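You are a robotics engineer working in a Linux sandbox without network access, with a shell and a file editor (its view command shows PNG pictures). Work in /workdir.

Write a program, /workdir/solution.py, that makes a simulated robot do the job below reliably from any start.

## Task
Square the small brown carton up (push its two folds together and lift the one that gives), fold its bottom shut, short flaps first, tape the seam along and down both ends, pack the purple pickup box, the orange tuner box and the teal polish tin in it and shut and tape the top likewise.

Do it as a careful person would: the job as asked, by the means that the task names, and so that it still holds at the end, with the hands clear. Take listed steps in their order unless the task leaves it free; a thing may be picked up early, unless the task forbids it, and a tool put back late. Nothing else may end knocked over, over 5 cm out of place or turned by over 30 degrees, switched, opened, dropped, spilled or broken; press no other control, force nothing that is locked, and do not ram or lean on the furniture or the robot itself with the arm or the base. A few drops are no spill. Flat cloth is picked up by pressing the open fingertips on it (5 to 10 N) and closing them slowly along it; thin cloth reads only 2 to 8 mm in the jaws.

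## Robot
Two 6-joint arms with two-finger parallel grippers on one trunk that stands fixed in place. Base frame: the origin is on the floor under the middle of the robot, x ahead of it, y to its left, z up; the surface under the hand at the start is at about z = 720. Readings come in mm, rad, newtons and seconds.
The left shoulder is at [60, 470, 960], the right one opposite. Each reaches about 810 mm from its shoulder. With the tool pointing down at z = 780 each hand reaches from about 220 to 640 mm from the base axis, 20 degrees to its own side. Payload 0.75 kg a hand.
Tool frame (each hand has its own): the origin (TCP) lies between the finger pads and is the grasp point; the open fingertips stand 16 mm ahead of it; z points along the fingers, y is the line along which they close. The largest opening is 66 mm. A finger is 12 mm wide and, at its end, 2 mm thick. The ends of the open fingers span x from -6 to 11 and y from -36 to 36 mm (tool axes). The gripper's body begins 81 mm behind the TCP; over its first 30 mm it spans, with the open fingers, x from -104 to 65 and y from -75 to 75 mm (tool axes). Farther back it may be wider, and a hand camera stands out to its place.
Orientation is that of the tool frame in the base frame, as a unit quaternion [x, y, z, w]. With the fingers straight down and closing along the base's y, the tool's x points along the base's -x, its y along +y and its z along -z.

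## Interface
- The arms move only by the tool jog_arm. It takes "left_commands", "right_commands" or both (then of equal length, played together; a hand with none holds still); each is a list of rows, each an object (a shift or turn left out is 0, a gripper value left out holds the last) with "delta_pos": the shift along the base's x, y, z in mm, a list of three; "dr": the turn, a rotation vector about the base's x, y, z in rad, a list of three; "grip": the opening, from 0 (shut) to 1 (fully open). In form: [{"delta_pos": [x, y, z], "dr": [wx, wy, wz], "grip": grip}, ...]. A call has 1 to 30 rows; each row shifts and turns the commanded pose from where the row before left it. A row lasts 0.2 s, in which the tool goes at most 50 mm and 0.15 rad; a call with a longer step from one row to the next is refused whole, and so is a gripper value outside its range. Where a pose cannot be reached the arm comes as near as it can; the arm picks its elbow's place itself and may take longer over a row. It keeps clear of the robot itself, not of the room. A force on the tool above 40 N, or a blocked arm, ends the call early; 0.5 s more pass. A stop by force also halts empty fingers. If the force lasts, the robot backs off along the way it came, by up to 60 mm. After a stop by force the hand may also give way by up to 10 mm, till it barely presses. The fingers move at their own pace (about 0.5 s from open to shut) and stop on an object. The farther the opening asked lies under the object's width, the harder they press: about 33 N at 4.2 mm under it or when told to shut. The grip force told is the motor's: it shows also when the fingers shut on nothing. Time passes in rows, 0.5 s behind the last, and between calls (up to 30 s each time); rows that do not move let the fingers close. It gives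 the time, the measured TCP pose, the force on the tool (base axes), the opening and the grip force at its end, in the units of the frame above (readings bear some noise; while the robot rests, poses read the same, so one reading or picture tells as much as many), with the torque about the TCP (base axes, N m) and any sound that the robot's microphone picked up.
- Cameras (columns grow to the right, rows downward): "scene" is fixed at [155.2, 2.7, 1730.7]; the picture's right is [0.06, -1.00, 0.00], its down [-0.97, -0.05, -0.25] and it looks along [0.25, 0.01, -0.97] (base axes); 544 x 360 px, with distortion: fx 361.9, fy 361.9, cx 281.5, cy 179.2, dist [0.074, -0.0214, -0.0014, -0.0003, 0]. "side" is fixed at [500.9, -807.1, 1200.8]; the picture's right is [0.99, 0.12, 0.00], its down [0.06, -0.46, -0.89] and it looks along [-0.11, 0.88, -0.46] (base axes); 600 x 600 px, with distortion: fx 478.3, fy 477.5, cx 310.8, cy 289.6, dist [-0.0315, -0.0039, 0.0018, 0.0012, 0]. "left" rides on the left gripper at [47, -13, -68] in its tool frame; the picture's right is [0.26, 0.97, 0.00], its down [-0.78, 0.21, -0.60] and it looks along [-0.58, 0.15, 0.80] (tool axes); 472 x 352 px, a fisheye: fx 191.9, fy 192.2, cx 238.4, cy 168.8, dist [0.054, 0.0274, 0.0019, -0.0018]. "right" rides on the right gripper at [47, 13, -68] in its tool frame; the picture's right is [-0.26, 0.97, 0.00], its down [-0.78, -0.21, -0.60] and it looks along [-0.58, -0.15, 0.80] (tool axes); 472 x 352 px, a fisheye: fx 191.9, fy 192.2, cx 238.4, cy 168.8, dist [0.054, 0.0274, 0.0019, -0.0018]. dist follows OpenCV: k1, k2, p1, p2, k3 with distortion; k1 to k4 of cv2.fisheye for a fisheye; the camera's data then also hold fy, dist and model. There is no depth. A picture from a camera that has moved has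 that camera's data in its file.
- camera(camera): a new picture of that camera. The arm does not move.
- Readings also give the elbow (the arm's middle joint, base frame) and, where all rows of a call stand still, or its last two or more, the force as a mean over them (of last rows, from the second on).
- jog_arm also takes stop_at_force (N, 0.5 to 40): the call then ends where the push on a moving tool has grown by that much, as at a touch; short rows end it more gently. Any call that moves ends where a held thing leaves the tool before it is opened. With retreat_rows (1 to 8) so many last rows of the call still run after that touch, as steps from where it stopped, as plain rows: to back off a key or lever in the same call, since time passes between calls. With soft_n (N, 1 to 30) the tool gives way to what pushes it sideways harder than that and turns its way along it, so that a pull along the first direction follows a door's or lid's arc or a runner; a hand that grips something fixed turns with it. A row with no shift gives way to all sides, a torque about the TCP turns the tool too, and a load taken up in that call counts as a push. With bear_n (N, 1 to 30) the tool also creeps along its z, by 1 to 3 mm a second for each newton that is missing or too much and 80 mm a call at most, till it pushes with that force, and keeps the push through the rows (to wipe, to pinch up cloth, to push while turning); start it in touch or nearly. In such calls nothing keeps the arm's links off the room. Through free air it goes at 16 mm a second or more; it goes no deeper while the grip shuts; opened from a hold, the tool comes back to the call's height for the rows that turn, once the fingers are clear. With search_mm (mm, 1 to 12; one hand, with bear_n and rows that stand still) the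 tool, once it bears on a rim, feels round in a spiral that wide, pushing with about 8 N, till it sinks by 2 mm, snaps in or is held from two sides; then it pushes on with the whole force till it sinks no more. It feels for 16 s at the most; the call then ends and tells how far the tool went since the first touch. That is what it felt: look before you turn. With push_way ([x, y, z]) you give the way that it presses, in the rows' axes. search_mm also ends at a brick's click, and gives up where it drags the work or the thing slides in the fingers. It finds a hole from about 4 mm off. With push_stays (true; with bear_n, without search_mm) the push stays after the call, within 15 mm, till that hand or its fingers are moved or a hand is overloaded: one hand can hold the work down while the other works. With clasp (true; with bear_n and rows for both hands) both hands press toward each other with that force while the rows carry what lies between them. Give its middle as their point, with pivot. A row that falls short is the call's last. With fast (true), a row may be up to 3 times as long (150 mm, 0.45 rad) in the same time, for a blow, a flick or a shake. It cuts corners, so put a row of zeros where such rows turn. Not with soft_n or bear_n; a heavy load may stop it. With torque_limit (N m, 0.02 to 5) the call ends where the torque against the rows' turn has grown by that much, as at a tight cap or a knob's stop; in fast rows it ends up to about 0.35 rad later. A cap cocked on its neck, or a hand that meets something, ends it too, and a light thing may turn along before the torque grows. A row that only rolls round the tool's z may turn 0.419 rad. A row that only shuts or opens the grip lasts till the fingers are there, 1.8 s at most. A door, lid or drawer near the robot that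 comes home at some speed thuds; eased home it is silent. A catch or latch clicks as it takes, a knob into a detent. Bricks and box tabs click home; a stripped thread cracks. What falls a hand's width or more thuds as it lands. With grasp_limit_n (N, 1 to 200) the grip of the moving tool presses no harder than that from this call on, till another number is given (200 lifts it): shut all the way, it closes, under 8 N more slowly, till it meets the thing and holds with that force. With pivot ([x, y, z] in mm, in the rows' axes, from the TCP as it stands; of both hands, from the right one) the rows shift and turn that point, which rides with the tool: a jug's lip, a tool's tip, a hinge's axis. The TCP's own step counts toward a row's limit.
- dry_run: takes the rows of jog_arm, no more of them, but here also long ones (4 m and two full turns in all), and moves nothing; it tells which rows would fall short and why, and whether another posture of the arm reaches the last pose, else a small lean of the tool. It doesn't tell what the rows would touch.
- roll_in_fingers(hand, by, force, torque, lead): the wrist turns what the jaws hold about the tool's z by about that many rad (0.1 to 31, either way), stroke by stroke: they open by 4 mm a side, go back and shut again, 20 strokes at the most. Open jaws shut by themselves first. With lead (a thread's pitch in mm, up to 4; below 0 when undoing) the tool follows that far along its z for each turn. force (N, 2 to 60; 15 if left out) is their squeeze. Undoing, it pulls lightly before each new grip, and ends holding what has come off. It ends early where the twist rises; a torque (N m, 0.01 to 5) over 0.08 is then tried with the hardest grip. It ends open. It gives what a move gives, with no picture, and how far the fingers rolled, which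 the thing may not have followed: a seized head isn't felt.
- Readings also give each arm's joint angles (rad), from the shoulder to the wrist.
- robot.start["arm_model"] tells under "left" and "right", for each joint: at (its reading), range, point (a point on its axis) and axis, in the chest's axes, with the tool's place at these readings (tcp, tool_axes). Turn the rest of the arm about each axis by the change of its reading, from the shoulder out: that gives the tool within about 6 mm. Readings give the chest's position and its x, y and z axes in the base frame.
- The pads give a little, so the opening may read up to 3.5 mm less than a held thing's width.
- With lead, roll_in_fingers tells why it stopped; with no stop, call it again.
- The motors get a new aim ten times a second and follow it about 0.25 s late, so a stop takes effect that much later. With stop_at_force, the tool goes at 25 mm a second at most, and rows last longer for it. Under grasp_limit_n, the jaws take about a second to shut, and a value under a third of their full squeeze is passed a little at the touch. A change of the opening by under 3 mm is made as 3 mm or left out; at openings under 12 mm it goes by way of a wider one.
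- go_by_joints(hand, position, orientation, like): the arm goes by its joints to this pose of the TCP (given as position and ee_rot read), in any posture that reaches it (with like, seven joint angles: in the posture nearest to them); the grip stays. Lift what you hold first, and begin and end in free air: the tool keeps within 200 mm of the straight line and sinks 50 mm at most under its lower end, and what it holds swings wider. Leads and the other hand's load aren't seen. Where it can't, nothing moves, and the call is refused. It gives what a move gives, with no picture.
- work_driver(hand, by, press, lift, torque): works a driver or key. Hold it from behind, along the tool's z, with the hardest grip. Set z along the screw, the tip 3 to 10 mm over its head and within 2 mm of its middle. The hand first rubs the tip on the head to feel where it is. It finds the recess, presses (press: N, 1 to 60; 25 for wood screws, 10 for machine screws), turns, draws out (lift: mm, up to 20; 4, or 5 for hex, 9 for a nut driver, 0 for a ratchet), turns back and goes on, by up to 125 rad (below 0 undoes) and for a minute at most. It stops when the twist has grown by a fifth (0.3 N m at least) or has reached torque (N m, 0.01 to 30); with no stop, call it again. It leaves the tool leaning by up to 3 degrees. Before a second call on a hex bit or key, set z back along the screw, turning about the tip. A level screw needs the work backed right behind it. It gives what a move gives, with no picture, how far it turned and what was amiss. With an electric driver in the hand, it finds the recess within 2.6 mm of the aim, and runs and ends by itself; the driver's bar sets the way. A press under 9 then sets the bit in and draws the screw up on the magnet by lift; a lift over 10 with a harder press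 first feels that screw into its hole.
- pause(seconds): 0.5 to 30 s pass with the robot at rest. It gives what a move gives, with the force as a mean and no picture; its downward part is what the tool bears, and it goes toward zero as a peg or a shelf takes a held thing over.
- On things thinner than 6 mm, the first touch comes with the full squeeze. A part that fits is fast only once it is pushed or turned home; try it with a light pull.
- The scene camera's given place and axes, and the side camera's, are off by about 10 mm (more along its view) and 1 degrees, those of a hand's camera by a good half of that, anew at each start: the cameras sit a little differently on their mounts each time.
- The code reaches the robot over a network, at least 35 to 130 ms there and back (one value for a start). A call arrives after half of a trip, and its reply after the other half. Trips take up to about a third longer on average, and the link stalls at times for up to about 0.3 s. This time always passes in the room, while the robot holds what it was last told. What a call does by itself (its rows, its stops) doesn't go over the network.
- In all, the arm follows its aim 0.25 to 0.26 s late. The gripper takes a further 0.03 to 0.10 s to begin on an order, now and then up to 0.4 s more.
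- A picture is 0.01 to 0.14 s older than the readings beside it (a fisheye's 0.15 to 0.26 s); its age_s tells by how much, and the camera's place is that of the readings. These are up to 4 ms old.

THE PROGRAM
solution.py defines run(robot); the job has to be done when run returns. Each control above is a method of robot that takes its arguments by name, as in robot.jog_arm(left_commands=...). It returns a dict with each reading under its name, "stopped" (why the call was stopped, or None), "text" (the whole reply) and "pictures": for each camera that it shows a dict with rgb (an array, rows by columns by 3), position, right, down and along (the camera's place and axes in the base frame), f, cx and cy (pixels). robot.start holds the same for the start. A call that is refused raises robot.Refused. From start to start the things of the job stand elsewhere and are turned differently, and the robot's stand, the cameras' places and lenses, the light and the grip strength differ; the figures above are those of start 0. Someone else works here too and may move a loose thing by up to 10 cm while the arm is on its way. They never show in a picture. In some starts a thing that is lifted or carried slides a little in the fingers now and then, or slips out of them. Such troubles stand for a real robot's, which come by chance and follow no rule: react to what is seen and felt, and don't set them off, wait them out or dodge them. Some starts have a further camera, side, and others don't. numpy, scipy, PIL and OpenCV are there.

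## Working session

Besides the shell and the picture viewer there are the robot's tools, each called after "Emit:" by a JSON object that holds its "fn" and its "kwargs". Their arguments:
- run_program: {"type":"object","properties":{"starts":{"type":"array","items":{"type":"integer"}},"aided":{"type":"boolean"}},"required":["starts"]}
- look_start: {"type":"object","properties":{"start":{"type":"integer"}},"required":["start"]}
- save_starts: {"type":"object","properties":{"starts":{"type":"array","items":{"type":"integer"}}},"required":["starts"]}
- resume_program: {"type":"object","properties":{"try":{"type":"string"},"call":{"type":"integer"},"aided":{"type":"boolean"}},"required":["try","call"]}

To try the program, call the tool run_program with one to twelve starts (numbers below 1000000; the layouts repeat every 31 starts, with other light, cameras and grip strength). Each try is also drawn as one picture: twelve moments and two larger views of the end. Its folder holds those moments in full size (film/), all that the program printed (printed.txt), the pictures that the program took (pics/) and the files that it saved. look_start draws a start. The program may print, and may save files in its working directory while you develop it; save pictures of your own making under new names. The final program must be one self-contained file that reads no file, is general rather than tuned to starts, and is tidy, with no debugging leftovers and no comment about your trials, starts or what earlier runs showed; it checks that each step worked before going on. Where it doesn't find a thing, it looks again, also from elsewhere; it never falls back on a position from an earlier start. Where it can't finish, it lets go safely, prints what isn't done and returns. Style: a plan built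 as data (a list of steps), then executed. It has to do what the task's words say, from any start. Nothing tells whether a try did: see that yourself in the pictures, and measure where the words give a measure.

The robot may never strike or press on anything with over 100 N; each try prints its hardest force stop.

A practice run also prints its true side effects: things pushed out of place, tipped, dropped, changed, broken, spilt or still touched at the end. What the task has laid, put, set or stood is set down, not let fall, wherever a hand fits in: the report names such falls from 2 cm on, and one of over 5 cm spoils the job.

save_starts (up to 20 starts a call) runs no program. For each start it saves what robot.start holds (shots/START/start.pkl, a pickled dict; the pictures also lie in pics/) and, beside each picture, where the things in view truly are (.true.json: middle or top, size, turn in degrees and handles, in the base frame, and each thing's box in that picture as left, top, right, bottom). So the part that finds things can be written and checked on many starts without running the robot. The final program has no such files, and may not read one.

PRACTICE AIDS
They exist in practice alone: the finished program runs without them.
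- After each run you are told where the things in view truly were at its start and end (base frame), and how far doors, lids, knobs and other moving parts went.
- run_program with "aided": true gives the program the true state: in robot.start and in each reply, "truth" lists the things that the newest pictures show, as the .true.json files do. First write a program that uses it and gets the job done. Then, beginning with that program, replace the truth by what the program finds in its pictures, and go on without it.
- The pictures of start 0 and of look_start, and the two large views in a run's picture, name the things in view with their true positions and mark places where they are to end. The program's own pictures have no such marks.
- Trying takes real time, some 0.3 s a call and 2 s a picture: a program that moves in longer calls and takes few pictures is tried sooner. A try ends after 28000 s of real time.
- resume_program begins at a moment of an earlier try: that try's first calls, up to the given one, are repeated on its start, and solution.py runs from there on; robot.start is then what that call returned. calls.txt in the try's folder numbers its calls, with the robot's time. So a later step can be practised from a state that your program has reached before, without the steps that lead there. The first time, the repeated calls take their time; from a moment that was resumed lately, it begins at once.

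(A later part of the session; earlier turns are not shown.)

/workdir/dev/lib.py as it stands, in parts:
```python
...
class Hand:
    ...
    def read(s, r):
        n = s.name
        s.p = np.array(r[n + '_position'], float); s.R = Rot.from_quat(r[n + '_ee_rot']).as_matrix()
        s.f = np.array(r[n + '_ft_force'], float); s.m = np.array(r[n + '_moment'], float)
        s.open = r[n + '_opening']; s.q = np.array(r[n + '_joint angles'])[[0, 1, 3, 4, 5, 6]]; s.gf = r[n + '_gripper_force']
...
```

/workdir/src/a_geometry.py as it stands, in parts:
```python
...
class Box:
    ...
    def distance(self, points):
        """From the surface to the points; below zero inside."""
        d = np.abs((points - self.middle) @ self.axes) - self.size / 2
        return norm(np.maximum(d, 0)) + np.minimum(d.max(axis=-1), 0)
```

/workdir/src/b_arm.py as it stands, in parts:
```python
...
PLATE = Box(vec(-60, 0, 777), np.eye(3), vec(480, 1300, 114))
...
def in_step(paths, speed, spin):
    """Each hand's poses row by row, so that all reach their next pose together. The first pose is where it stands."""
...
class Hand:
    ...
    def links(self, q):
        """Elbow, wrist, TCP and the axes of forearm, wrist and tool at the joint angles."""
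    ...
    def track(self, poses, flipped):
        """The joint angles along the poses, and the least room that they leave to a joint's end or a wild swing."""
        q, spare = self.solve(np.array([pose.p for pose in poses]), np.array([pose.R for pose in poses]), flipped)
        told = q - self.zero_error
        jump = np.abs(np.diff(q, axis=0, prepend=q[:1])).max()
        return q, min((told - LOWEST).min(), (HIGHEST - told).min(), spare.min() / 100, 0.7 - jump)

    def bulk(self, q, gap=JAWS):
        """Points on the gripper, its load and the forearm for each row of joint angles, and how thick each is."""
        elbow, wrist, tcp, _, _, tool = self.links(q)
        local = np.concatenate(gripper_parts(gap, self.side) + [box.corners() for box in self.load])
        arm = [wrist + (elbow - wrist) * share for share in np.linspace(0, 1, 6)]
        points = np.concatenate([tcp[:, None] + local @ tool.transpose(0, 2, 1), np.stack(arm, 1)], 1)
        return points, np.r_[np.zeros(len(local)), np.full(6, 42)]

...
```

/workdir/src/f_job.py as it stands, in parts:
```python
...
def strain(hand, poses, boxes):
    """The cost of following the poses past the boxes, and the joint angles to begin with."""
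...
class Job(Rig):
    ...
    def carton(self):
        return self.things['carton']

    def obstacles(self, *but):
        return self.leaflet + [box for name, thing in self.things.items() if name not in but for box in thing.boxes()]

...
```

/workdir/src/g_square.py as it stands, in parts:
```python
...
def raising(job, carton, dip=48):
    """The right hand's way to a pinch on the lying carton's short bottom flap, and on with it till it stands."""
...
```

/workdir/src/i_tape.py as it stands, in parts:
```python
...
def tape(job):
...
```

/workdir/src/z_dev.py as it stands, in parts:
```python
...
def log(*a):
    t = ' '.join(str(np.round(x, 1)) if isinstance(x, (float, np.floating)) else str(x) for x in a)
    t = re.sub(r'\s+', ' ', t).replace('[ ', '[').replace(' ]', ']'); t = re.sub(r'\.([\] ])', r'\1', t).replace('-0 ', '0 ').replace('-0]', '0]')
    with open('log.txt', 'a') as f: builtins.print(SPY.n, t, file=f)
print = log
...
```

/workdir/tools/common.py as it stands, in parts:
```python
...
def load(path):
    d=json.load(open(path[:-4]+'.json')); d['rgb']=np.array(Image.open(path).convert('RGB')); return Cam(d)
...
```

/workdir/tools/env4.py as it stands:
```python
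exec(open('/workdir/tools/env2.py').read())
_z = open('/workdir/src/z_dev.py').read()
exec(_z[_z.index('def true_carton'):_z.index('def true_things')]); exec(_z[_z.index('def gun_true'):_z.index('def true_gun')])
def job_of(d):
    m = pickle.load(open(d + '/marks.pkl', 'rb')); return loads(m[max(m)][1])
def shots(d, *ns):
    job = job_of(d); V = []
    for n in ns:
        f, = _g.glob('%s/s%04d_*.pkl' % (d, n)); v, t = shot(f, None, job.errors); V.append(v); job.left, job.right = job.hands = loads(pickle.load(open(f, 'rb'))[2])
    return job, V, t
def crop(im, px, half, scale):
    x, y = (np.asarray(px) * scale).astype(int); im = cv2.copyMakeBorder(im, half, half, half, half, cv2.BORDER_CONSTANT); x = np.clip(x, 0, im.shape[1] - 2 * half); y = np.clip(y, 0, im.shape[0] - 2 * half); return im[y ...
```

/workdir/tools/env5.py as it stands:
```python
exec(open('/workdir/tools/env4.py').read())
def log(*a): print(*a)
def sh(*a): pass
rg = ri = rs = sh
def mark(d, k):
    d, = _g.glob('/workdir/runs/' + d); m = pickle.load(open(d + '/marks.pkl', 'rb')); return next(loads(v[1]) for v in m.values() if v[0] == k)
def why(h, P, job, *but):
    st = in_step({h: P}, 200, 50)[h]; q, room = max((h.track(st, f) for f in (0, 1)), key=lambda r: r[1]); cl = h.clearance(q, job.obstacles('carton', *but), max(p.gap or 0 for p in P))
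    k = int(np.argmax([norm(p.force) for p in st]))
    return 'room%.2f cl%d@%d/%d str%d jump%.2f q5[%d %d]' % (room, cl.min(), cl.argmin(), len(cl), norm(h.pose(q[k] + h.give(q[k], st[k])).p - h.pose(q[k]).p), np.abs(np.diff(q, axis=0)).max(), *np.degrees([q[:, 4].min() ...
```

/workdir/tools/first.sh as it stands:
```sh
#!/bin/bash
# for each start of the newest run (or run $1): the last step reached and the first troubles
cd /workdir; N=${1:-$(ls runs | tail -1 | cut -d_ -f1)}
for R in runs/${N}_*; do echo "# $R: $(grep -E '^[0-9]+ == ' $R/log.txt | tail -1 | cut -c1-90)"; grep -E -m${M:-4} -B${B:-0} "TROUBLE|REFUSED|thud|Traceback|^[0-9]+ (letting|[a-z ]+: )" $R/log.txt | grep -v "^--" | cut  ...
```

Emit:
{"fn": "run_program", "kwargs": {"starts": [33,34,35,37,41,43], "aided": true}}

```text
start 33: the program ran to its end; ended at 1014 s after 529 calls; force stops 0; side effects: none; picture: runs/079_start33/film.png
truly, at the start (base frame, mm): small brown carton middle [508.0, -153.0, 722.0], turned -134.0 degrees; purple pickup box middle [534.0, 310.0, 749.0], turned 31.0 degrees; small brown carton inside top [476.0, -122.0, 793.0], turned -134.0 degrees; orange tuner box middle [579.0, 226.0, 751.0], turned 24.0 degrees; teal polish tin middle [624.0, 142.0, 754.0], turned 28.0 degrees; small brown carton back bottom flap middle [349.0, -194.0, 731.0], turned to 0.0 degrees (shut 90.0, open 0.0); small brown carton right bottom flap middle [328.0, -223.0, 724.0], turned to -0.0 degrees (shut 90.0, open 0.0); small brown carton back wall middle [412.0, -254.0, 731.0], turned to 178.0 degrees (shut 90.0, open 0.0); small brown carton front bottom flap middle [446.0, -93.0, 722.0], turned to 0.0 degrees (shut 90.0, open 0.0); order board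 middle [579.0, 226.0, 724.0], turned 28.0 degrees; small brown carton left bottom flap middle [473.0, -70.0, 728.0], turned to 0.0 degrees (shut 90.0, open 0.0); small brown carton left wall middle [533.0, -127.0, 728.0], turned to 2.0 degrees (shut 90.0, open 0.0); small brown carton back top flap middle [475.0, -313.0, 731.0], turned to 0.0 degrees (shut 90.0, open 0.0); small brown carton front top flap middle [571.0, -212.0, 722.0], turned to 0.0 degrees (shut 90.0, open 0.0); small brown carton left top flap middle [592.0, -184.0, 728.0], turned to 0.0 degrees (shut 90.0, open 0.0)
truly, at the end (base frame, mm): small brown carton middle [434.0, -108.0, 841.0], turned 131.0 degrees; purple pickup box middle [534.0, 310.0, 749.0], turned 31.0 degrees; small brown carton inside top [379.0, -155.0, 886.0], turned 131.0 degrees; orange tuner box middle [579.0, 226.0, 751.0], turned 24.0 degrees; teal polish tin middle [624.0, 142.0, 754.0], turned 28.0 degrees; red tape gun middle [493.0, -489.0, 749.0], turned 10.0 degrees; small brown carton left bottom flap middle [425.0, -206.0, 888.0], turned to 90.0 degrees (shut 90.0, open 0.0); small brown carton back bottom flap middle [348.0, -174.0, 892.0], turned to 90.2 degrees (shut 90.0, open 0.0); small brown carton back wall middle [321.0, -198.0, 841.0], turned to 92.6 degrees (shut 90.0, open 0.0); small brown carton left wall middle [447.0, -234.0, 841.0], turned to 87.4 degrees (shut 90.0, open 0.0)
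truly, parts that move: small brown carton back bottom flap turns from 90 (shut) to 0 (open) degrees: 0 at the start, -1 to 90.4 on the way, 90.2 at the end; small brown carton right bottom flap turns from 90 (shut) to 0 (open) degrees: -0 at the start, -5.1 to 122 on the way, 90 at the end; small brown carton back wall turns from 90 (shut) to 0 (open) degrees: 178 at the start, 45 to 178 on the way, 92.6 at the end; small brown carton front bottom flap turns from 90 (shut) to 0 (open) degrees: 0 at the start, 0 to 90.4 on the way, 90.3 at the end; small brown carton left bottom flap turns from 90 (shut) to 0 (open) degrees: 0 at the start, -4.6 to 124.1 on the way, 90 at the end; small brown carton left wall turns from 90 (shut) to 0 (open) degrees: 2 at the start, 2 to 135 on the way, 87.4 at the end; small brown carton back top flap turns from 90 (shut) to 0 (open) degrees: 0 at the start, -2.8 to 4.4 on the way, 1.1 at the end; small brown carton front top flap turns from 90 (shut) to 0 (open) degrees: 0 at the start, -3.4 to 3.3 on the way, -0.5 at the end

start 34: the program ran to its end; ended at 762 s after 416 calls; force stops 0; side effects: none; picture: runs/079_start34/film.png
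truly, at the start (base frame, mm): small brown carton middle [373.0, -180.0, 722.0], turned -89.0 degrees; purple pickup box middle [289.0, 46.0, 749.0], turned 128.0 degrees; small brown carton inside top [328.0, -181.0, 793.0], turned -89.0 degrees; orange tuner box middle [367.0, 101.0, 751.0], turned 121.0 degrees; teal polish tin middle [444.0, 156.0, 754.0], turned 125.0 degrees; small brown carton back top flap middle [462.0, -318.0, 731.0], turned to 0.0 degrees (shut 90.0, open 0.0); small brown carton right top flap middle [459.0, -353.0, 724.0], turned to -0.0 degrees (shut 90.0, open 0.0); small brown carton back wall middle [376.0, -320.0, 731.0], turned to 178.0 degrees (shut 90.0, open 0.0); small brown carton right wall middle [376.0, -355.0, 724.0], turned to 2.0 degrees (shut 90.0, open 0.0); order board middle [367.0, 101.0, 724.0], turned 125.0 degrees; small brown carton right bottom flap middle [294.0, -357.0, 724.0], turned to -0.0 degrees (shut 90.0, open 0.0); small brown carton back bottom flap middle [289.0, -321.0, 731.0], turned to 0.0 degrees (shut 90.0, open 0.0); red tape gun middle [358.0, -559.0, 749.0], turned 21.0 degrees; small brown carton front top flap middle [459.0, -178.0, 722.0], turned to 0.0 degrees (shut 90.0, open 0.0); small brown carton left top flap middle [454.0, -143.0, 728.0], turned to 0.0 degrees (shut 90.0, open 0.0); small brown carton left wall middle [372.0, -145.0, 728.0], turned to 2.0 degrees (shut 90.0, open 0.0)
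truly, at the end (base frame, mm): small brown carton middle [436.0, -103.0, 841.0], turned 132.0 degrees; purple pickup box middle [289.0, 46.0, 749.0], turned 128.0 degrees; small brown carton inside top [383.0, -152.0, 886.0], turned 132.0 degrees; orange tuner box middle [367.0, 101.0, 751.0], turned 121.0 degrees; teal polish tin middle [444.0, 156.0, 754.0], turned 125.0 degrees; red tape gun middle [398.0, -563.0, 749.0], turned 22.0 degrees; small brown carton left bottom flap middle [430.0, -201.0, 888.0], turned to 90.0 degrees (shut 90.0, open 0.0); small brown carton back bottom flap middle [352.0, -171.0, 892.0], turned to 90.3 degrees (shut 90.0, open 0.0); small brown carton back wall middle [325.0, -195.0, 841.0], turned to 92.8 degrees (shut 90.0, open 0.0); small brown carton left wall middle [453.0, -228.0, 841.0], turned to 87.2 degrees (shut 90.0, open 0.0)
truly, parts that move: small brown carton back top flap turns from 90 (shut) to 0 (open) degrees: 0 at the start, -2 to 3.5 on the way, 0.5 at the end; small brown carton right top flap turns from 90 (shut) to 0 (open) degrees: -0 at the start, -0 to 0.3 on the way, 0.3 at the end; small brown carton back wall turns from 90 (shut) to 0 (open) degrees: 178 at the start, 45 to 178 on the way, 92.8 at the end; small brown carton right wall turns from 90 (shut) to 0 (open) degrees: 2 at the start, 2 to 135 on the way, 87.2 at the end; small brown carton right bottom flap turns from 90 (shut) to 0 (open) degrees: -0 at the start, -4.9 to 121.6 on the way, 90 at the end; small brown carton back bottom flap turns from 90 (shut) to 0 (open) degrees: 0 at the start, -2.1 to 90.3 on the way, 90.3 at the end; small brown carton front top flap turns from 90 (shut) to 0 (open) degrees: 0 at the start, -1.3 to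 4.5 on the way, 0.4 at the end; small brown carton left top flap turns from 90 (shut) to 0 (open) degrees: 0 at the start, 0 to 0 on the way, 0 at the end

start 35: the program ran to its end; ended at 700 s after 377 calls; force stops 0; side effects: none; picture: runs/079_start35/film.png
truly, at the start (base frame, mm): small brown carton middle [426.0, 6.0, 722.0], turned -77.0 degrees; purple pickup box middle [571.0, 234.0, 749.0], turned -83.0 degrees; small brown carton inside top [383.0, -4.0, 793.0], turned -77.0 degrees; orange tuner box middle [476.0, 228.0, 751.0], turned -90.0 degrees; teal polish tin middle [381.0, 221.0, 754.0], turned -86.0 degrees; small brown carton back bottom flap middle [373.0, -150.0, 731.0], turned to 0.0 degrees (shut 90.0, open 0.0); small brown carton front bottom flap middle [342.0, -14.0, 722.0], turned to 0.0 degrees (shut 90.0, open 0.0); small brown carton left bottom flap middle [338.0, 21.0, 728.0], turned to 0.0 degrees (shut 90.0, open 0.0); small brown carton back wall middle [457.0, -131.0, 731.0], turned to 178.0 degrees (shut 90.0, open 0.0); small brown carton right bottom flap middle [385.0, -183.0, 724.0], turned to -0.0 degrees (shut 90.0, open 0.0); small brown carton left wall middle [418.0, 40.0, 728.0], turned to 2.0 degrees (shut 90.0, open 0.0); small brown carton right wall middle [465.0, -165.0, 724.0], turned to 2.0 degrees (shut 90.0, open 0.0); small brown carton back top flap middle [542.0, -111.0, 731.0], turned to 0.0 degrees (shut 90.0, open 0.0); order board middle [476.0, 228.0, 724.0], turned -86.0 degrees; small brown carton front top flap middle [510.0, 25.0, 722.0], turned to 0.0 degrees (shut 90.0, open 0.0); small brown carton left top flap middle [499.0, 58.0, 728.0], turned to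 0.0 degrees (shut 90.0, open 0.0)
truly, at the end (base frame, mm): small brown carton middle [334.0, 108.0, 841.0], turned 158.0 degrees; purple pickup box middle [571.0, 234.0, 749.0], turned -83.0 degrees; small brown carton inside top [307.0, 42.0, 886.0], turned 158.0 degrees; orange tuner box middle [476.0, 228.0, 751.0], turned -90.0 degrees; teal polish tin middle [381.0, 221.0, 754.0], turned -86.0 degrees; red tape gun middle [445.0, -352.0, 749.0], turned -8.0 degrees
truly, parts that move: small brown carton back bottom flap turns from 90 (shut) to 0 (open) degrees: 0 at the start, -1.2 to 90.3 on the way, 89.9 at the end; small brown carton front bottom flap turns from 90 (shut) to 0 (open) degrees: 0 at the start, 0 to 90.3 on the way, 90.3 at the end; small brown carton left bottom flap turns from 90 (shut) to 0 (open) degrees: 0 at the start, -4.2 to 124.5 on the way, 90 at the end; small brown carton back wall turns from 90 (shut) to 0 (open) degrees: 178 at the start, 45 to 178 on the way, 92.7 at the end; small brown carton right bottom flap turns from 90 (shut) to 0 (open) degrees: -0 at the start, -5 to 121.2 on the way, 90 at the end; small brown carton left wall turns from 90 (shut) to 0 (open) degrees: 2 at the start, 2 to 135 on the way, 87.3 at the end; small brown carton right wall turns from 90 (shut) to 0 (open) degrees: 2 at the start, 2 to 135 on the way, 87.3 at the end; small brown carton back top flap turns from 90 (shut) to 0 (open) degrees: 0 at the start, -2.2 to 2.4 on the way, -0.2 at the end

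start 37: the program ran to its end; ended at 329 s after 175 calls; force stops 0; side effects: none; picture: runs/079_start37/film.png
truly, at the start (base frame, mm): small brown carton middle [307.0, -4.0, 722.0], turned -53.0 degrees; purple pickup box middle [401.0, 432.0, 749.0], turned 6.0 degrees; small brown carton inside top [271.0, -31.0, 793.0], turned -53.0 degrees; orange tuner box middle [406.0, 337.0, 751.0], turned -1.0 degrees; teal polish tin middle [411.0, 242.0, 754.0], turned 3.0 degrees; small brown carton left wall middle [285.0, 24.0, 728.0], turned to 2.0 degrees (shut 90.0, open 0.0); small brown carton left top flap middle [351.0, 74.0, 728.0], turned to 0.0 degrees (shut 90.0, open 0.0); small brown carton front top flap middle [375.0, 48.0, 722.0], turned to 0.0 degrees (shut 90.0, open 0.0); order board middle [406.0, 337.0, 724.0], turned 3.0 degrees; small brown carton back wall middle [391.0, -115.0, 731.0], turned to 178.0 degrees (shut 90.0, open 0.0); small brown carton back top flap middle [460.0, -63.0, 731.0], turned to 0.0 degrees (shut 90.0, open 0.0); small brown carton left bottom flap middle [220.0, -26.0, 728.0], turned to 0.0 degrees (shut 90.0, open 0.0); small brown carton front bottom flap middle [238.0, -56.0, 722.0], turned to 0.0 degrees (shut 90.0, open 0.0); small brown carton right wall middle [412.0, -143.0, 724.0], turned to 2.0 degrees (shut 90.0, open 0.0); small brown carton right top flap middle [478.0, -93.0, 724.0], turned to -0.0 degrees (shut 90.0, open 0.0); small brown carton back bottom flap middle [322.0, -168.0, 731.0], turned to 0.0 degrees (shut 90.0, open 0.0)
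truly, at the end (base frame, mm): purple pickup box middle [401.0, 432.0, 749.0], turned 6.0 degrees; orange tuner box middle [406.0, 337.0, 751.0], turned -1.0 degrees; teal polish tin middle [411.0, 242.0, 754.0], turned 3.0 degrees; red tape gun middle [381.0, -392.0, 749.0], turned -2.0 degrees
truly, parts that move: small brown carton left wall turns from 90 (shut) to 0 (open) degrees: 2 at the start, 2 to 135 on the way, 86.9 at the end; small brown carton left top flap turns from 90 (shut) to 0 (open) degrees: 0 at the start, -0.1 to 0.4 on the way, -0.1 at the end; small brown carton front top flap turns from 90 (shut) to 0 (open) degrees: 0 at the start, 0 to 0.7 on the way, 0.7 at the end; small brown carton back wall turns from 90 (shut) to 0 (open) degrees: 178 at the start, 45 to 178 on the way, 93.1 at the end; small brown carton back top flap turns from 90 (shut) to 0 (open) degrees: 0 at the start, 0 to 0.6 on the way, 0 at the end; small brown carton left bottom flap turns from 90 (shut) to 0 (open) degrees: 0 at the start, 0 to 0.4 on the way, 0.4 at the end; small brown carton front bottom flap turns from 90 (shut) to 0 (open) degrees: 0 at the start, 0 to 0 on the way, -0 at the end; small brown carton right wall turns from 90 (shut) to 0 (open) degrees: 2 at the start, 2 to 135 on the way, 86.9 at the end

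start 41: the program ran to its end; ended at 299 s after 165 calls; force stops 0; side effects: none; picture: runs/079_start41/film.png
truly, at the start (base frame, mm): small brown carton middle [395.0, -124.0, 722.0], turned -119.0 degrees; purple pickup box middle [549.0, 118.0, 749.0], turned -113.0 degrees; small brown carton inside top [356.0, -102.0, 793.0], turned -119.0 degrees; orange tuner box middle [464.0, 160.0, 751.0], turned -120.0 degrees; teal polish tin middle [379.0, 202.0, 754.0], turned -116.0 degrees; order board middle [464.0, 160.0, 724.0], turned -116.0 degrees; small brown carton back bottom flap middle [252.0, -204.0, 731.0], turned to 0.0 degrees (shut 90.0, open 0.0); small brown carton back wall middle [328.0, -246.0, 731.0], turned to 178.0 degrees (shut 90.0, open 0.0); small brown carton front bottom flap middle [320.0, -82.0, 722.0], turned to 0.0 degrees (shut 90.0, open 0.0); small brown carton left bottom flap middle [340.0, -53.0, 728.0], turned to 0.0 degrees (shut 90.0, open 0.0); small brown carton left wall middle [412.0, -93.0, 728.0], turned to 2.0 degrees (shut 90.0, open 0.0); small brown carton right bottom flap middle [238.0, -237.0, 724.0], turned to -0.0 degrees (shut 90.0, open 0.0); small brown carton right wall middle [310.0, -277.0, 724.0], turned to 2.0 degrees (shut 90.0, open 0.0); small brown carton back top flap middle [403.0, -288.0, 731.0], turned to 0.0 degrees (shut 90.0, open 0.0); small brown carton front top flap middle [471.0, -166.0, 722.0], turned to 0.0 degrees (shut 90.0, open 0.0); small brown carton left top flap middle [484.0, -133.0, 728.0], turned to 0.0 degrees (shut 90.0, open 0.0)
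truly, at the end (base frame, mm): small brown carton middle [393.0, -120.0, 722.0], turned -83.0 degrees; purple pickup box middle [549.0, 118.0, 749.0], turned -113.0 degrees; orange tuner box middle [464.0, 160.0, 751.0], turned -120.0 degrees; teal polish tin middle [379.0, 202.0, 754.0], turned -116.0 degrees; red tape gun middle [433.0, -453.0, 749.0], turned -25.0 degrees; small brown carton right bottom flap middle [324.0, -239.0, 793.0], turned to -0.0 degrees (shut 90.0, open 0.0)
truly, parts that move: small brown carton back bottom flap turns from 90 (shut) to 0 (open) degrees: 0 at the start, 0 to 0 on the way, 0 at the end; small brown carton back wall turns from 90 (shut) to 0 (open) degrees: 178 at the start, 45 to 178 on the way, 92.6 at the end; small brown carton front bottom flap turns from 90 (shut) to 0 (open) degrees: 0 at the start, -0.1 to 0 on the way, 0 at the end; small brown carton left bottom flap turns from 90 (shut) to 0 (open) degrees: 0 at the start, 0 to 0.5 on the way, 0.3 at the end; small brown carton left wall turns from 90 (shut) to 0 (open) degrees: 2 at the start, 2 to 135 on the way, 87.4 at the end; small brown carton right bottom flap turns from 90 (shut) to 0 (open) degrees: -0 at the start, -0 to -0 on the way, -0 at the end; small brown carton right wall turns from 90 (shut) to 0 (open) degrees: 2 at the start, 2 to 135 on the way, 87.4 at the end; small brown carton back top flap turns from 90 (shut) to 0 (open) degrees: 0 at the start, 0 to 0.5 on the way, 0.4 at the end

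start 43: the program ran to its end; ended at 766 s after 404 calls; force stops 0; side effects: none; picture: runs/079_start43/film.png
truly, at the start (base frame, mm): small brown carton middle [362.0, -113.0, 722.0], turned -62.0 degrees; purple pickup box middle [330.0, 100.0, 749.0], turned -169.0 degrees; small brown carton inside top [322.0, -134.0, 793.0], turned -62.0 degrees; orange tuner box middle [316.0, 194.0, 751.0], turned -176.0 degrees; teal polish tin middle [302.0, 288.0, 754.0], turned -172.0 degrees; small brown carton back wall middle [427.0, -237.0, 731.0], turned to 178.0 degrees (shut 90.0, open 0.0); small brown carton left wall middle [345.0, -82.0, 728.0], turned to 2.0 degrees (shut 90.0, open 0.0); small brown carton back bottom flap middle [351.0, -277.0, 731.0], turned to 0.0 degrees (shut 90.0, open 0.0); small brown carton front bottom flap middle [285.0, -154.0, 722.0], turned to 0.0 degrees (shut 90.0, open 0.0); order board middle [316.0, 194.0, 724.0], turned -172.0 degrees; small brown carton back top flap middle [503.0, -197.0, 731.0], turned to 0.0 degrees (shut 90.0, open 0.0); small brown carton left bottom flap middle [272.0, -121.0, 728.0], turned to 0.0 degrees (shut 90.0, open 0.0); small brown carton right wall middle [444.0, -268.0, 724.0], turned to 2.0 degrees (shut 90.0, open 0.0); small brown carton front top flap middle [438.0, -73.0, 722.0], turned to 0.0 degrees (shut 90.0, open 0.0); small brown carton left top flap middle [418.0, -44.0, 728.0], turned to 0.0 degrees (shut 90.0, open 0.0); small brown carton right bottom flap middle [371.0, -306.0, 724.0], turned to -0.0 degrees (shut 90.0, open 0.0)
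truly, at the end (base frame, mm): small brown carton middle [440.0, -102.0, 841.0], turned 133.0 degrees; purple pickup box middle [330.0, 100.0, 749.0], turned -169.0 degrees; small brown carton inside top [387.0, -151.0, 886.0], turned 133.0 degrees; orange tuner box middle [316.0, 194.0, 751.0], turned -176.0 degrees; teal polish tin middle [302.0, 288.0, 754.0], turned -172.0 degrees; red tape gun middle [349.0, -472.0, 749.0], turned -23.0 degrees; small brown carton back bottom flap middle [352.0, -177.0, 914.0], turned to 51.7 degrees (shut 90.0, open 0.0); small brown carton left bottom flap middle [435.0, -201.0, 889.0], turned to 88.2 degrees (shut 90.0, open 0.0); small brown carton back wall middle [331.0, -196.0, 841.0], turned to 92.0 degrees (shut 90.0, open 0.0); small brown carton left wall middle [458.0, -228.0, 841.0], turned to 88.0 degrees (shut 90.0, open 0.0)
truly, parts that move: small brown carton back wall turns from 90 (shut) to 0 (open) degrees: 178 at the start, 45 to 178 on the way, 92 at the end; small brown carton left wall turns from 90 (shut) to 0 (open) degrees: 2 at the start, 2 to 135 on the way, 88 at the end; small brown carton back bottom flap turns from 90 (shut) to 0 (open) degrees: 0 at the start, -0.9 to 90.3 on the way, 51.7 at the end; small brown carton front bottom flap turns from 90 (shut) to 0 (open) degrees: 0 at the start, 0 to 85.2 on the way, 47.5 at the end; small brown carton back top flap turns from 90 (shut) to 0 (open) degrees: 0 at the start, -2.1 to 1.1 on the way, 0.6 at the end; small brown carton left bottom flap turns from 90 (shut) to 0 (open) degrees: 0 at the start, -3.6 to 124.4 on the way, 88.2 at the end; small brown carton right wall turns from 90 (shut) to 0 (open) degrees: 2 at the start, 2 to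 135 on the way, 88 at the end; small brown carton front top flap turns from 90 (shut) to 0 (open) degrees: 0 at the start, 0 to 3 on the way, 0.4 at the end
```

```bash
cd /workdir; tools/first.sh
```

```text
# runs/079_start33: 259 == 5 tape the bottom t524
388 tape the bottom: the tape does not hold the seam and both ends
388 TROUBLE [('tape', 1976)] 
518 tape the bottom: the tape does not hold the seam and both ends
518 TROUBLE [('tape', 1976)] 
# runs/079_start34: 238 == 5 tape the bottom t454
368 tape the bottom: the tape does not hold the seam and both ends
368 TROUBLE [('tape', 1976)] 
401 tape the bottom: stopped in row 15 (right hand): the held thing left the tool; the commanded pose is now the measured one
401 TROUBLE [('tape', 1969), ('take_gun', 1839), ('settle', 372), ('move', 358)] 
# runs/079_start35: 246 == 5 tape the bottom t483
340 tape the bottom: stopped in row 6 (right hand): the arm was blocked; the commanded pose is now the measured one
340 TROUBLE [('tape', 1971), ('tape_second_half', 1932), ('roll', 1891), ('move', 358)] 
365 tape the bottom: the carton is not where or as it should be
365 TROUBLE [('see', 1281)] 
# runs/079_start37: 130 == 2 stand it on end t283
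138 stand it on end: a pose was out of reach
138 TROUBLE [('stand_up', 1520), ('settle', 372), ('move', 358), ('send', 353)] 
158 stand it on end: a pose was out of reach
158 TROUBLE [('stand_up', 1520), ('settle', 372), ('move', 358), ('send', 353)] 
# runs/079_start41: 122 == 2 stand it on end t255
130 stand it on end: a pose was out of reach
130 TROUBLE [('stand_up', 1520), ('settle', 372), ('move', 358), ('send', 353)] 
150 stand it on end: a pose was out of reach
150 TROUBLE [('stand_up', 1520), ('settle', 372), ('move', 358), ('send', 353)] 
# runs/079_start43: 331 == 5 tape the bottom t644
108 square the carton up: the carton has not opened
108 TROUBLE [('square_up', 1512)] 
364 tape the bottom: stopped in row 8 (right hand): the held thing left the tool; the commanded pose is now the measured one
364 TROUBLE [('tape', 1969), ('take_gun', 1839), ('settle', 372), ('move', 358)] 
```

```bash
cd /workdir; cat > tools/tape.sh <<'E'
#!/bin/bash
# compact account of the k-th taping pass of a run: tape.sh DIR [k]
cd /workdir; awk -v k=${2:-1} '/grasped/{n++} n==k' runs/$1/log.txt | awk '/\(-140 -56/{p=1} p{print} /\(160 -50|TROUBLE/{if(p)exit}' | grep -vE "held|look" | sed -E 's/^[0-9]+ +//; s/ C\[.*//; s/ in \[[^]]*\] \[[^]]*\]//; s/! heard: //; s/\((-?[0-9]+ -?[0-9]+)[^)]*\)/\1/; s/ t-?[0-9]+ y-?[0-9]+//; s/ R\[/[/; s/ L-?[0-9]+//; s/ f\[(-?[0-9]+) -?[0-9]+ (-?[0-9]+)\]/f\1,\2/; s/ o22//; s/ e\[/e[/; s/rip, /r/g; s/rip/r/' | paste -sd'|' | cut -c1-${W:-1500}
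awk -v k=${2:-1} '/grasped/{n++} n==k' runs/$1/log.txt | grep -E "stripe|roller err" | head -4 | sed -E 's/^[0-9]+ +//; s/stripe //' | paste -sd'|'
E
chmod +x tools/tape.sh; for a in "079_start33 1" "079_start33 2" "079_start34 1" "079_start35 1"; do echo "# $a"; tools/tape.sh $a; done
```

```text
# 079_start33 1
-140 -56[-125 -2 -58]e[1 -1 0]f2,-5|-120 -56[-119 3 -60]e[-12 -3 -1]f-8,-4 o23|-120 -56[-120 4 -64]e[2 0 2]f-3,-4 o23|-120 -56[-118 1 -64]e[-4 -1 -1]f-9,-4 o25|rr|-120 -4[-120 2 -14]e[0 0 -1]f-9,-8 o25|-120 -4[-121 13 -14]e[2 -1 2]f0,-6|-120 24[-120 7 13]e[3 0 1]f-1,-6|-87 24[-92 6 12]e[0 -1 -1]f0,-4|r|-87 11[-89 5 12]e[1 4 9]f-2,11|r|-60 11[-59 3 11]e[1 1 7]f-1,5|rr|-12 11[-13 0 11]e[-1 0 7]f-1,6|-12 11[-11 2 12]e[2 0 8]f0,4|rr|40 11[32 5 11]e[-5 3 6]f-3,6|rr|70 11[63 2 10]e[-4 -1 4]f-3,7|r|88 11[75 1 11]e[-5 -2 0]f-3,3|r|108 11[95 0 11]e[-6 -2 -1]f-4,2|120 13[105 2 15]e[-3 1 -3]f-4,-4|138 8[120 2 14]e[-4 1 1]f-3,-5|138 -12[124 2 -6]e[0 1 0]f-4,-4|rsnap|120 -12[76 7 12]e[-26 7 6]f2,-4|120 -12[49 14 34]e[-46 6 15]f1,-4|120 -35[49 16 13]e[-45 4 15]f0,-2|120 -62[29 18 13]e[-57 6 29]f4,1|r|120 -62[66 -41 14]e[-24 5 30]f2,3 o25|120 -12[103 -46 13]e[-7 3 9]f-4,-2|120 -12[74 -25 32]e[-23 4 8]f-3,-4|120 -12[48 -12 56]e[-43 9 16]f0,-3|120 -35[47 -11 30]e[-45 4 13]f0,-3|r|120 -62[33 -6 14]e[-55 6 24]f4,0|r|120 -62[25 -15 14]e[-57 8 27]f5,2|120 -61[15 -18 14]e[-61 9 28]f3,3|123 -60[13 -43 16]e[-61 10 24]f2,2|snap|160 -50[160 -100 -18]e[-1 0 1]f-2,-5
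look gun m0.71 n0 roller err [-4 15 -4] [3 2 3]|scene [73 81 75 75 73 73 73 71 69 70 68 69]|left [93 92 42 8 5 5 4 4 3 3 2 3]|right [83 82 82 81 82 83 82 83 83 83 84 85]
# 079_start33 2
-140 -56[-134 0 -59]e[1 -2 0]f-1,-2|-120 -56[-120 7 -58]e[-7 -1 0]f-8,-5 o23|-120 -56[-119 8 -60]e[2 0 2]f-2,-3 o23|-120 -56[-119 5 -62]e[-3 -1 -1]f-10,-3 o24|rr|-120 -4[-119 10 -10]e[0 0 0]f-9,-7 o25|-120 -4[-141 -2 -16]e[0 1 1]f-2,-6|-120 24[-139 -7 12]e[2 0 0]f-1,-6|-87 24[-105 -1 14]e[0 -1 -1]f-1,-2|r|-87 11[-93 -5 11]e[-3 4 5]f-2,10|r|-60 11[-59 -6 11]e[2 0 3]f-2,3|rr|-12 11[-12 -5 12]e[0 -1 3]f-2,3|-12 11[-12 -5 12]e[2 -1 3]f1,2|rr|40 11[43 -4 12]e[0 1 2]f-3,4|rr|70 11[74 -5 11]e[3 -2 0]f-3,3|r|88 11[88 -1 10]e[1 -2 -4]f-3,1|108 11[122 -2 0]e[11 -5 -12]f-2,-4|120 13[114 0 20]e[0 0 -3]f-4,-5|138 8[128 2 18]e[-3 2 1]f-4,-6|138 -12[130 0 -2]e[0 -1 -1]f-4,-6|snap|120 -12[79 8 18]e[-26 4 4]f4,-5|120 -12[54 17 40]e[-45 6 14]f0,-3|120 -35[56 18 16]e[-42 3 13]f0,-3|r|120 -62[36 14 15]e[-56 5 27]f4,0|r|120 -62[30 12 13]e[-56 8 28]f4,2|120 -61[18 8 14]e[-61 11 28]f3,2|r|123 -60[10 -10 14]e[-63 11 26]f2,4|snap|160 -50[163 0 -53]e[0 -1 -1]f-3,-5
look gun m0.66 n0 roller err [-3 4 1] [3 -1 1]|scene [74 83 77 75 73 73 71 72 70 68 68 69]|left [99 96 41 8 8 5 4 3 4 2 2 2]|right [82 82 82 82 82 82 82 83 83 84 84 84]
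# 079_start34 1
-140 -56[-137 -6 -57]e[0 0 0]f-3,-5|-120 -56[-120 0 -55]e[-11 -3 -2]f-9,-4|-120 -56[-121 4 -58]e[3 1 2]f-2,-4|-120 -56[-121 2 -62]e[4 0 0]f-7,-3 o24|rr|-120 -4[-120 5 -11]e[6 1 1]f-7,-8 o25|-120 -4[-137 3 -16]e[-1 0 -1]f0,-6|-120 24[-133 -2 14]e[3 0 0]f1,-6|-87 24[-102 -2 16]e[2 0 0]f-3,-4|r|-87 11[-104 -2 11]e[-3 4 7]f-3,10|r|-60 11[-73 -2 11]e[0 1 5]f-2,5|r|-12 11[-29 -2 11]e[-3 0 5]f-2,6|-12 11[-29 -2 11]e[0 0 5]f0,4|rr|40 11[25 -1 11]e[-3 0 2]f-2,4|rrr|70 11[70 -1 11]e[5 -2 0]f-3,3|88 11[80 1 11]e[-1 -2 -3]f-4,1|r|108 11[100 4 11]e[-4 -2 -2]f-3,1|120 13[104 2 23]e[-2 1 -3]f-4,-5|138 8[119 5 24]e[-4 2 2]f-4,-5|138 -12[123 5 3]e[1 2 0]f-5,-4|snap|120 -12[70 15 28]e[-22 3 3]f5,-6|120 -12[45 22 51]e[-44 3 14]f0,-3|120 -35[46 23 27]e[-43 2 13]f1,-3|120 -62[37 19 13]e[-51 2 25]f5,1|r|120 -62[65 -19 13]e[-24 7 29]f2,4 o24|120 -12[105 -25 11]e[-2 3 6]f-3,-3|120 -12[72 -2 37]e[-21 5 8]f-4,-4|120 -12[47 8 59]e[-42 7 16]f0,-3|120 -35[48 8 31]e[-43 2 12]f0,-2|r|120 -62[33 12 14]e[-53 2 22]f3,-1|120 -62[26 7 13]e[-55 7 26]f3,0|r|120 -61[13 5 14]e[-61 9 28]f3,2|123 -60[8 5 14]e[-61 13 29]f2,4|rsnap|160 -50[160 -85 -27]e[2 0 -1]f-2,-5
look gun m0.81 n0 roller err [-1 3 -4] [1 1 0]|scene [81 83 80 76 78 77 75 71 67 62 51 40]|left [6 4 1 1 2 3 2 2 1 0 1 1]|right [81 80 79 79 81 82 82 80 81 82 83 83]
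# 079_start35 1
-140 -56[-140 -4 -58]e[-1 1 0]f1,-4|-120 -56[-119 6 -59]e[-8 -2 -3]f-8,-4|-120 -56[-120 6 -61]e[3 0 0]f-3,-4|-120 -56[-119 3 -62]e[3 2 1]f-8,-2 o24|rr|-120 -4[-118 2 -13]e[6 0 -1]f-7,-7 o25|-120 -4[-133 8 -17]e[1 0 -1]f-1,-6|-120 24[-136 2 11]e[0 0 -2]f-1,-8|-87 24[-106 0 12]e[-1 -1 -1]f1,-5|r|-87 11[-118 -7 -9]e[-12 -8 -11]f-1,-3|r|-60 11[-120 -5 -9]e[-33 -10 -13]f-7,-2|-12 11[-119 -16 -7]e[-56 -11 -13]f-8,-4 o24|-12 11[-118 -16 -7]e[-53 -12 -13]f-8,-3 o24|40 11[-120 -22 -9]e[-17 -9 -12]f-3,-6|70 11[-106 -20 8]e[-22 -5 -4]f-7,-2 o23|88 11[-62 -16 11]e[3 -4 -8]f-2,0 o23|108 11[-40 -15 10]e[1 -5 -8]f-3,0 o23|120 13[-29 -13 16]e[-1 0 -4]f-4,-5|snap|138 8[-14 -10 16]e[-3 2 1]f-3,-5|r|r|138 -12[-21 -7 11]e[-3 1 4]f-4,3|r|120 -12[-60 1 12]e[-15 -1 -12]f5,-3|snap|120 -12[-82 10 27]e[-34 1 -7]f-4,-4|r|120 -35[-83 14 12]e[-37 1 1]f1,1|r|120 -62[-92 12 14]e[-37 2 13]f7,1 o23|120 -62[-94 10 14]e[-29 -1 9]f10,-1 o24|120 -61[-94 11 15]e[-18 -3 6]f12,1 o24|123 -60[-94 11 15]e[-6 -5 4]f14,3 o26|! stopped in row 6 (right hand): the arm was blocked; the commanded pose is now the measured one |tape the bottom: stopped in row 6 (right hand): the arm was blocked; the commanded pose is now the measured one|TROUBLE [('tape', 1971), ('tape_second_half', 1932), ('roll', 1891), ('move', 358)] 
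look gun m0.61 n0 roller err [-2 4 -1] [4 1 1]
```

```bash
cd /workdir; grep -E "^(13[0-8]) " runs/079_start37/log.txt | cut -c1-220; grep -E "^(12[2-9]|130) " runs/079_start41/log.txt | cut -c1-220; echo; grep -E "^(9[0-9]|10[0-8]|8[0-9]) " runs/079_start43/log.txt | cut -c1-170 | tail -17; grep -E "^(3[56][0-9]) " runs/079_start43/log.txt | cut -c1-170 | head -8;  grep -E "^(39[0-9]|40[01]) " runs/079_start34/log.txt | cut -c1-170 | head -8
```

```text
130  look carton m0.57 n242 err [-1 -3 0] th-1 C[418 -62 794] d-99 th87
130 == 2 stand it on end t283
137  look carton m0.57 n335 err [-1 -3 0] th-1 C[418 -62 794] d-99 th87
138  ! right hand out of reach, approached as far as the arm can: row 5 (row 5: the arm would meet the robot's body; short by 8.0 mm and 0.017 rad)
138 stand it on end: a pose was out of reach
138 TROUBLE [('stand_up', 1520), ('settle', 372), ('move', 358), ('send', 353)] 
122  look carton m0.56 n273 err [-1 -4 0] th0 C[388 -115 793] d-83 th87
122 == 2 stand it on end t255
129  look carton m0.57 n357 err [-1 -4 0] th0 C[388 -115 793] d-83 th87
130  ! right hand out of reach, approached as far as the arm can: row 5 (row 5: the arm would meet the robot's body; short by 12.0 mm and 0.017 rad)
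130 stand it on end: a pose was out of reach
130 TROUBLE [('stand_up', 1520), ('settle', 372), ('move', 358), ('send', 353)] 

87 ramp l e[1 0 0] f[-3 18 10] o40 r e[-2 0 3] f[-8 -22 14] o41 C[472 -129 726] d-88 th2
88 th14 l tip[-6 3] e[36 3] f[-3 0] r tip[-87 23] e[-48 -4] f[-1 -2] z [4 4] near 4 th2 x-33
89 th38 l tip[-15 0] e[26 0] f[5 14] r tip[-81 74] e[-17 -6] f[0 -2] z [4 4] near 4 th2 x-27
90 th65 l tip[-15 13] e[9 2] f[3 -2] r tip[-105 120] e[-8 -8] f[0 -1] z [4 4] near 4 th2 x-5
91 th85 l tip[3 21] e[12 7] f[-3 2] r tip[-136 133] e[-7 -10] f[1 1] z [4 4] near 4 th2 x-5
92 th90 l tip[6 21] e[12 7] f[-3 1] r tip[-144 134] e[-7 -10] f[0 1] z [4 4] near 4 th2 x-4
93 th95 l tip[9 30] e[11 2] f[0 -2] r tip[-143 133] e[-7 -11] f[0 1] z [4 4] near 4 th2 x-5
94 th100 l tip[14 44] e[11 2] f[0 -3] r tip[-144 133] e[-8 -11] f[0 2] z [4 4] near 4 th2 x-5
95 th105 l tip[16 56] e[11 1] f[0 -3] r tip[-148 132] e[-9 -11] f[0 1] z [4 4] near 4 th2 x-7
96 th110 l tip[20 69] e[12 1] f[0 -2] r tip[-151 133] e[-9 -10] f[0 1] z [4 4] near 4 th2 x-6
97 th115 l tip[24 83] e[12 1] f[1 -1] r tip[-155 133] e[-10 -10] f[0 1] z [4 4] near 4 th2 x-6
98 th120 l tip[29 94] e[12 0] f[0 -2] r tip[-158 134] e[-10 -9] f[1 1] z [4 4] near 4 th2 x-6
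99 th125 l tip[37 107] e[15 0] f[0 -3] r tip[-164 134] e[-13 -8] f[0 2] z [4 4] near 4 th2 x-8
100 th131 l tip[48 124] e[17 2] f[1 -2] r tip[-170 134] e[-15 -7] f[1 2] z [4 4] near 4 th2 x-9
108  look carton m0.70 n260 err [0 -1 -1] th0 C[466 -171 726] d-78 th2
108 square the carton up: the carton has not opened
108 TROUBLE [('square_up', 1512)] 
350  look gun m0.68 n283 err [-3 1 0]
356  look gun m0.63 n374 err [-3 1 0]
363 grasped -4 -1 R[-355 -212 -145] L90 t57 y0 in [5 3 -4] [-1 -41 3] e[1 -3 4] f[-1 2 0] o22 C[383 -145] d-47 [50 48]
364  ! stopped in row 8 (right hand): the held thing left the tool; the commanded pose is now the measured one 
364 tape the bottom: stopped in row 8 (right hand): the held thing left the tool; the commanded pose is now the measured one
364 TROUBLE [('tape', 1969), ('take_gun', 1839), ('settle', 372), ('move', 358)] 
369  l e[-2 -2 10] f[0 0 0] r e[0 0 0] f[0 0 -1] o0 C[383 -145 841] d-47 th88 B[50 88 48 88]
394  look gun m0.63 n331 err [-1 -1 1]
400 grasped 0 1 R[-381 -164 -145] L90 t57 y0 in [-1 4 -3] [0 -41 -2] e[-1 1 3] f[-1 1 0] o22 C[380 -144] d-48 [90 0]
401  ! stopped in row 15 (right hand): the held thing left the tool; the commanded pose is now the measured one 
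401 tape the bottom: stopped in row 15 (right hand): the held thing left the tool; the commanded pose is now the measured one
401 TROUBLE [('tape', 1969), ('take_gun', 1839), ('settle', 372), ('move', 358)] 
```

```bash
cd /workdir; cat > /tmp/t.py <<'E'
exec(open('/workdir/tools/env5.py').read())
for D in sorted(_g.glob('/workdir/runs/07[89]*')):
    job = mark(D.split('/')[-1], 2); h = job.right; P = raising(job, job.carton); cost, q0 = strain(h, P, job.obstacles('carton'))
    st = in_step({h: P[:3]}, 100, 50)[h]; q = h.track(st, q0[4] < 0)[0]; pts, thick = h.bulk(q, 40); d = PLATE.distance(pts) - thick; i, j = np.unravel_index(d.argmin(), d.shape)
    e, w, t = h.links(q[len(q) // 2])[:3]
    print(D[-11:], job.carton.middle[:2].round(), round(job.carton.yaw), 'cost %.2f' % cost, 'plate %.0f at' % d.min(), pts[i, j].round(), 'row', i, len(q), 'wrist', h.links(q[i])[1].round(), 'minx', pts[i][pts[i, :-6, 0].argmin()].round())
E
python3 /tmp/t.py; grep -h "meet the robot" runs/*/log.txt | sed -E 's/^[0-9]+ +! //' | cut -c1-150 | sort | uniq -c | sort -rn | head -5; sed -n '/^369 /,$p' runs/079_start43/log.txt | cut -c1-170 | sed -n '2,12p'
```

```text
078_start32 [450. -99.] -94 cost 0.02 plate 25 at [ 202. -203.  844.] row 3 7 wrist [ 174. -215.  972.] minx [ 168. -243.  924.]
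078_start36 [ 482. -124.] -84 cost 0.02 plate 72 at [ 251. -228.  847.] row 3 7 wrist [ 227. -263.  975.] minx [ 219. -228.  932.]
078_start38 [427. -41.] -82 cost 0.03 plate 23 at [ 199. -151.  848.] row 3 7 wrist [ 176. -191.  974.] minx [ 167. -155.  932.]
078_start40 [ 441. -138.] -77 cost 0.02 plate 47 at [ 224. -273.  849.] row 3 7 wrist [ 208. -324.  973.] minx [ 195. -286.  934.]
078_start48 [ 435. -153.] -94 cost 0.30 plate 12 at [ 185. -252.  845.] row 3 7 wrist [ 157. -262.  972.] minx [ 151. -291.  924.]
078_start53 [423. -72.] -88 cost 0.21 plate 14 at [ 187. -197.  846.] row 3 7 wrist [ 159. -199.  974.] minx [ 154. -163.  932.]
079_start33 [ 424. -100.] -91 cost 0.29 plate 12 at [ 181. -210.  846.] row 3 7 wrist [ 153. -211.  974.] minx [ 149. -244.  929.]
079_start34 [ 460. -172.] -88 cost 0.02 plate 45 at [ 223. -261.  848.] row 3 7 wrist [ 197. -301.  974.] minx [ 191. -264.  933.]
079_start35 [422. -62.] -91 cost 0.29 plate 12 at [ 192. -171.  831.] row 4 7 wrist [ 164. -172.  959.] minx [ 160. -205.  914.]
079_start37 [417. -65.] -99 cost 0.88 plate -3 at [ 175. -145.  831.] row 4 7 wrist [ 147. -144.  959.] minx [ 139. -175.  913.]
079_start41 [ 387. -119.] -84 cost 1.40 plate -3 at [ 173. -257.  831.] row 4 7 wrist [ 145. -261.  959.] minx [ 138. -225.  918.]
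079_start43 [ 479. -112.] -87 cost 0.02 plate 64 at [ 242. -199.  847.] row 3 7 wrist [ 216. -231.  975.] minx [ 210. -197.  931.]
      2 right hand out of reach, approached as far as the arm can: row 5 (row 5: the arm would meet the robot's body; short by 12.0 mm and 0.017 rad)
      1 right hand out of reach, approached as far as the arm can: row 5 (row 5: the arm would meet the robot's body; short by 8.0 mm and 0.017 rad)
      1 right hand out of reach, approached as far as the arm can: row 5 (row 5: the arm would meet the robot's body; short by 14.0 mm and 0.017 rad)
      1 right hand out of reach, approached as far as the arm can: row 1 (row 1: the arm would meet the robot's body; short by 6.0 mm and 0.017 rad)
      1 right hand out of reach, approached as far as the arm can: row 1 (row 1: the arm would meet the robot's body; short by 3.0 mm and 0.0 rad)
376  look carton m0.52 n249 err [1 -1 -1] th0 [-2 9 48 87] C[383 -145 841] d-47 th88 B[50 88 0 0]
391 tape the bottom: the gun is not to be seen
391 TROUBLE [('tape', 1968), ('find_again', 1311), ('find', 1306)] 
396  l e[0 -3 10] f[1 0 0] r e[2 -5 -11] f[-1 -2 0] C[383 -145 841] d-47 th88 B[50 88 48 88]
399 FAILED Trouble('gave up') [] 
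404  l e[3 0 10] f[-1 0 -1] r e[1 1 -2] f[3 -1 2] C[383 -145 841] d-47 th88 B[52 88 0 0]
```

```bash
cd /workdir; ls runs/079_start41/film | head -20; python3 - <<'E'
import cv2, glob, pickle, numpy as np
fs = sorted(glob.glob('/workdir/runs/079_start41/s013*_s*.pkl'))
print(fs)
ims = [pickle.load(open(f, 'rb'))[0]['rgb'] for f in fs[:2]]
ims = [cv2.resize(i, None, fx=520 / i.shape[0], fy=520 / i.shape[0]) for i in ims]
cv2.imwrite('/workdir/view/m.png', np.hstack(ims)[..., ::-1])
E
```

```text
00_0s.png
01_20s.png
02_39s.png
03_67s.png
04_86s.png
05_127s.png
06_152s.png
07_178s.png
08_203s.png
09_255s.png
10_277s.png
11_299s.png
['/workdir/runs/079_start41/s0132_scene.pkl', '/workdir/runs/079_start41/s0133_side.pkl']
```

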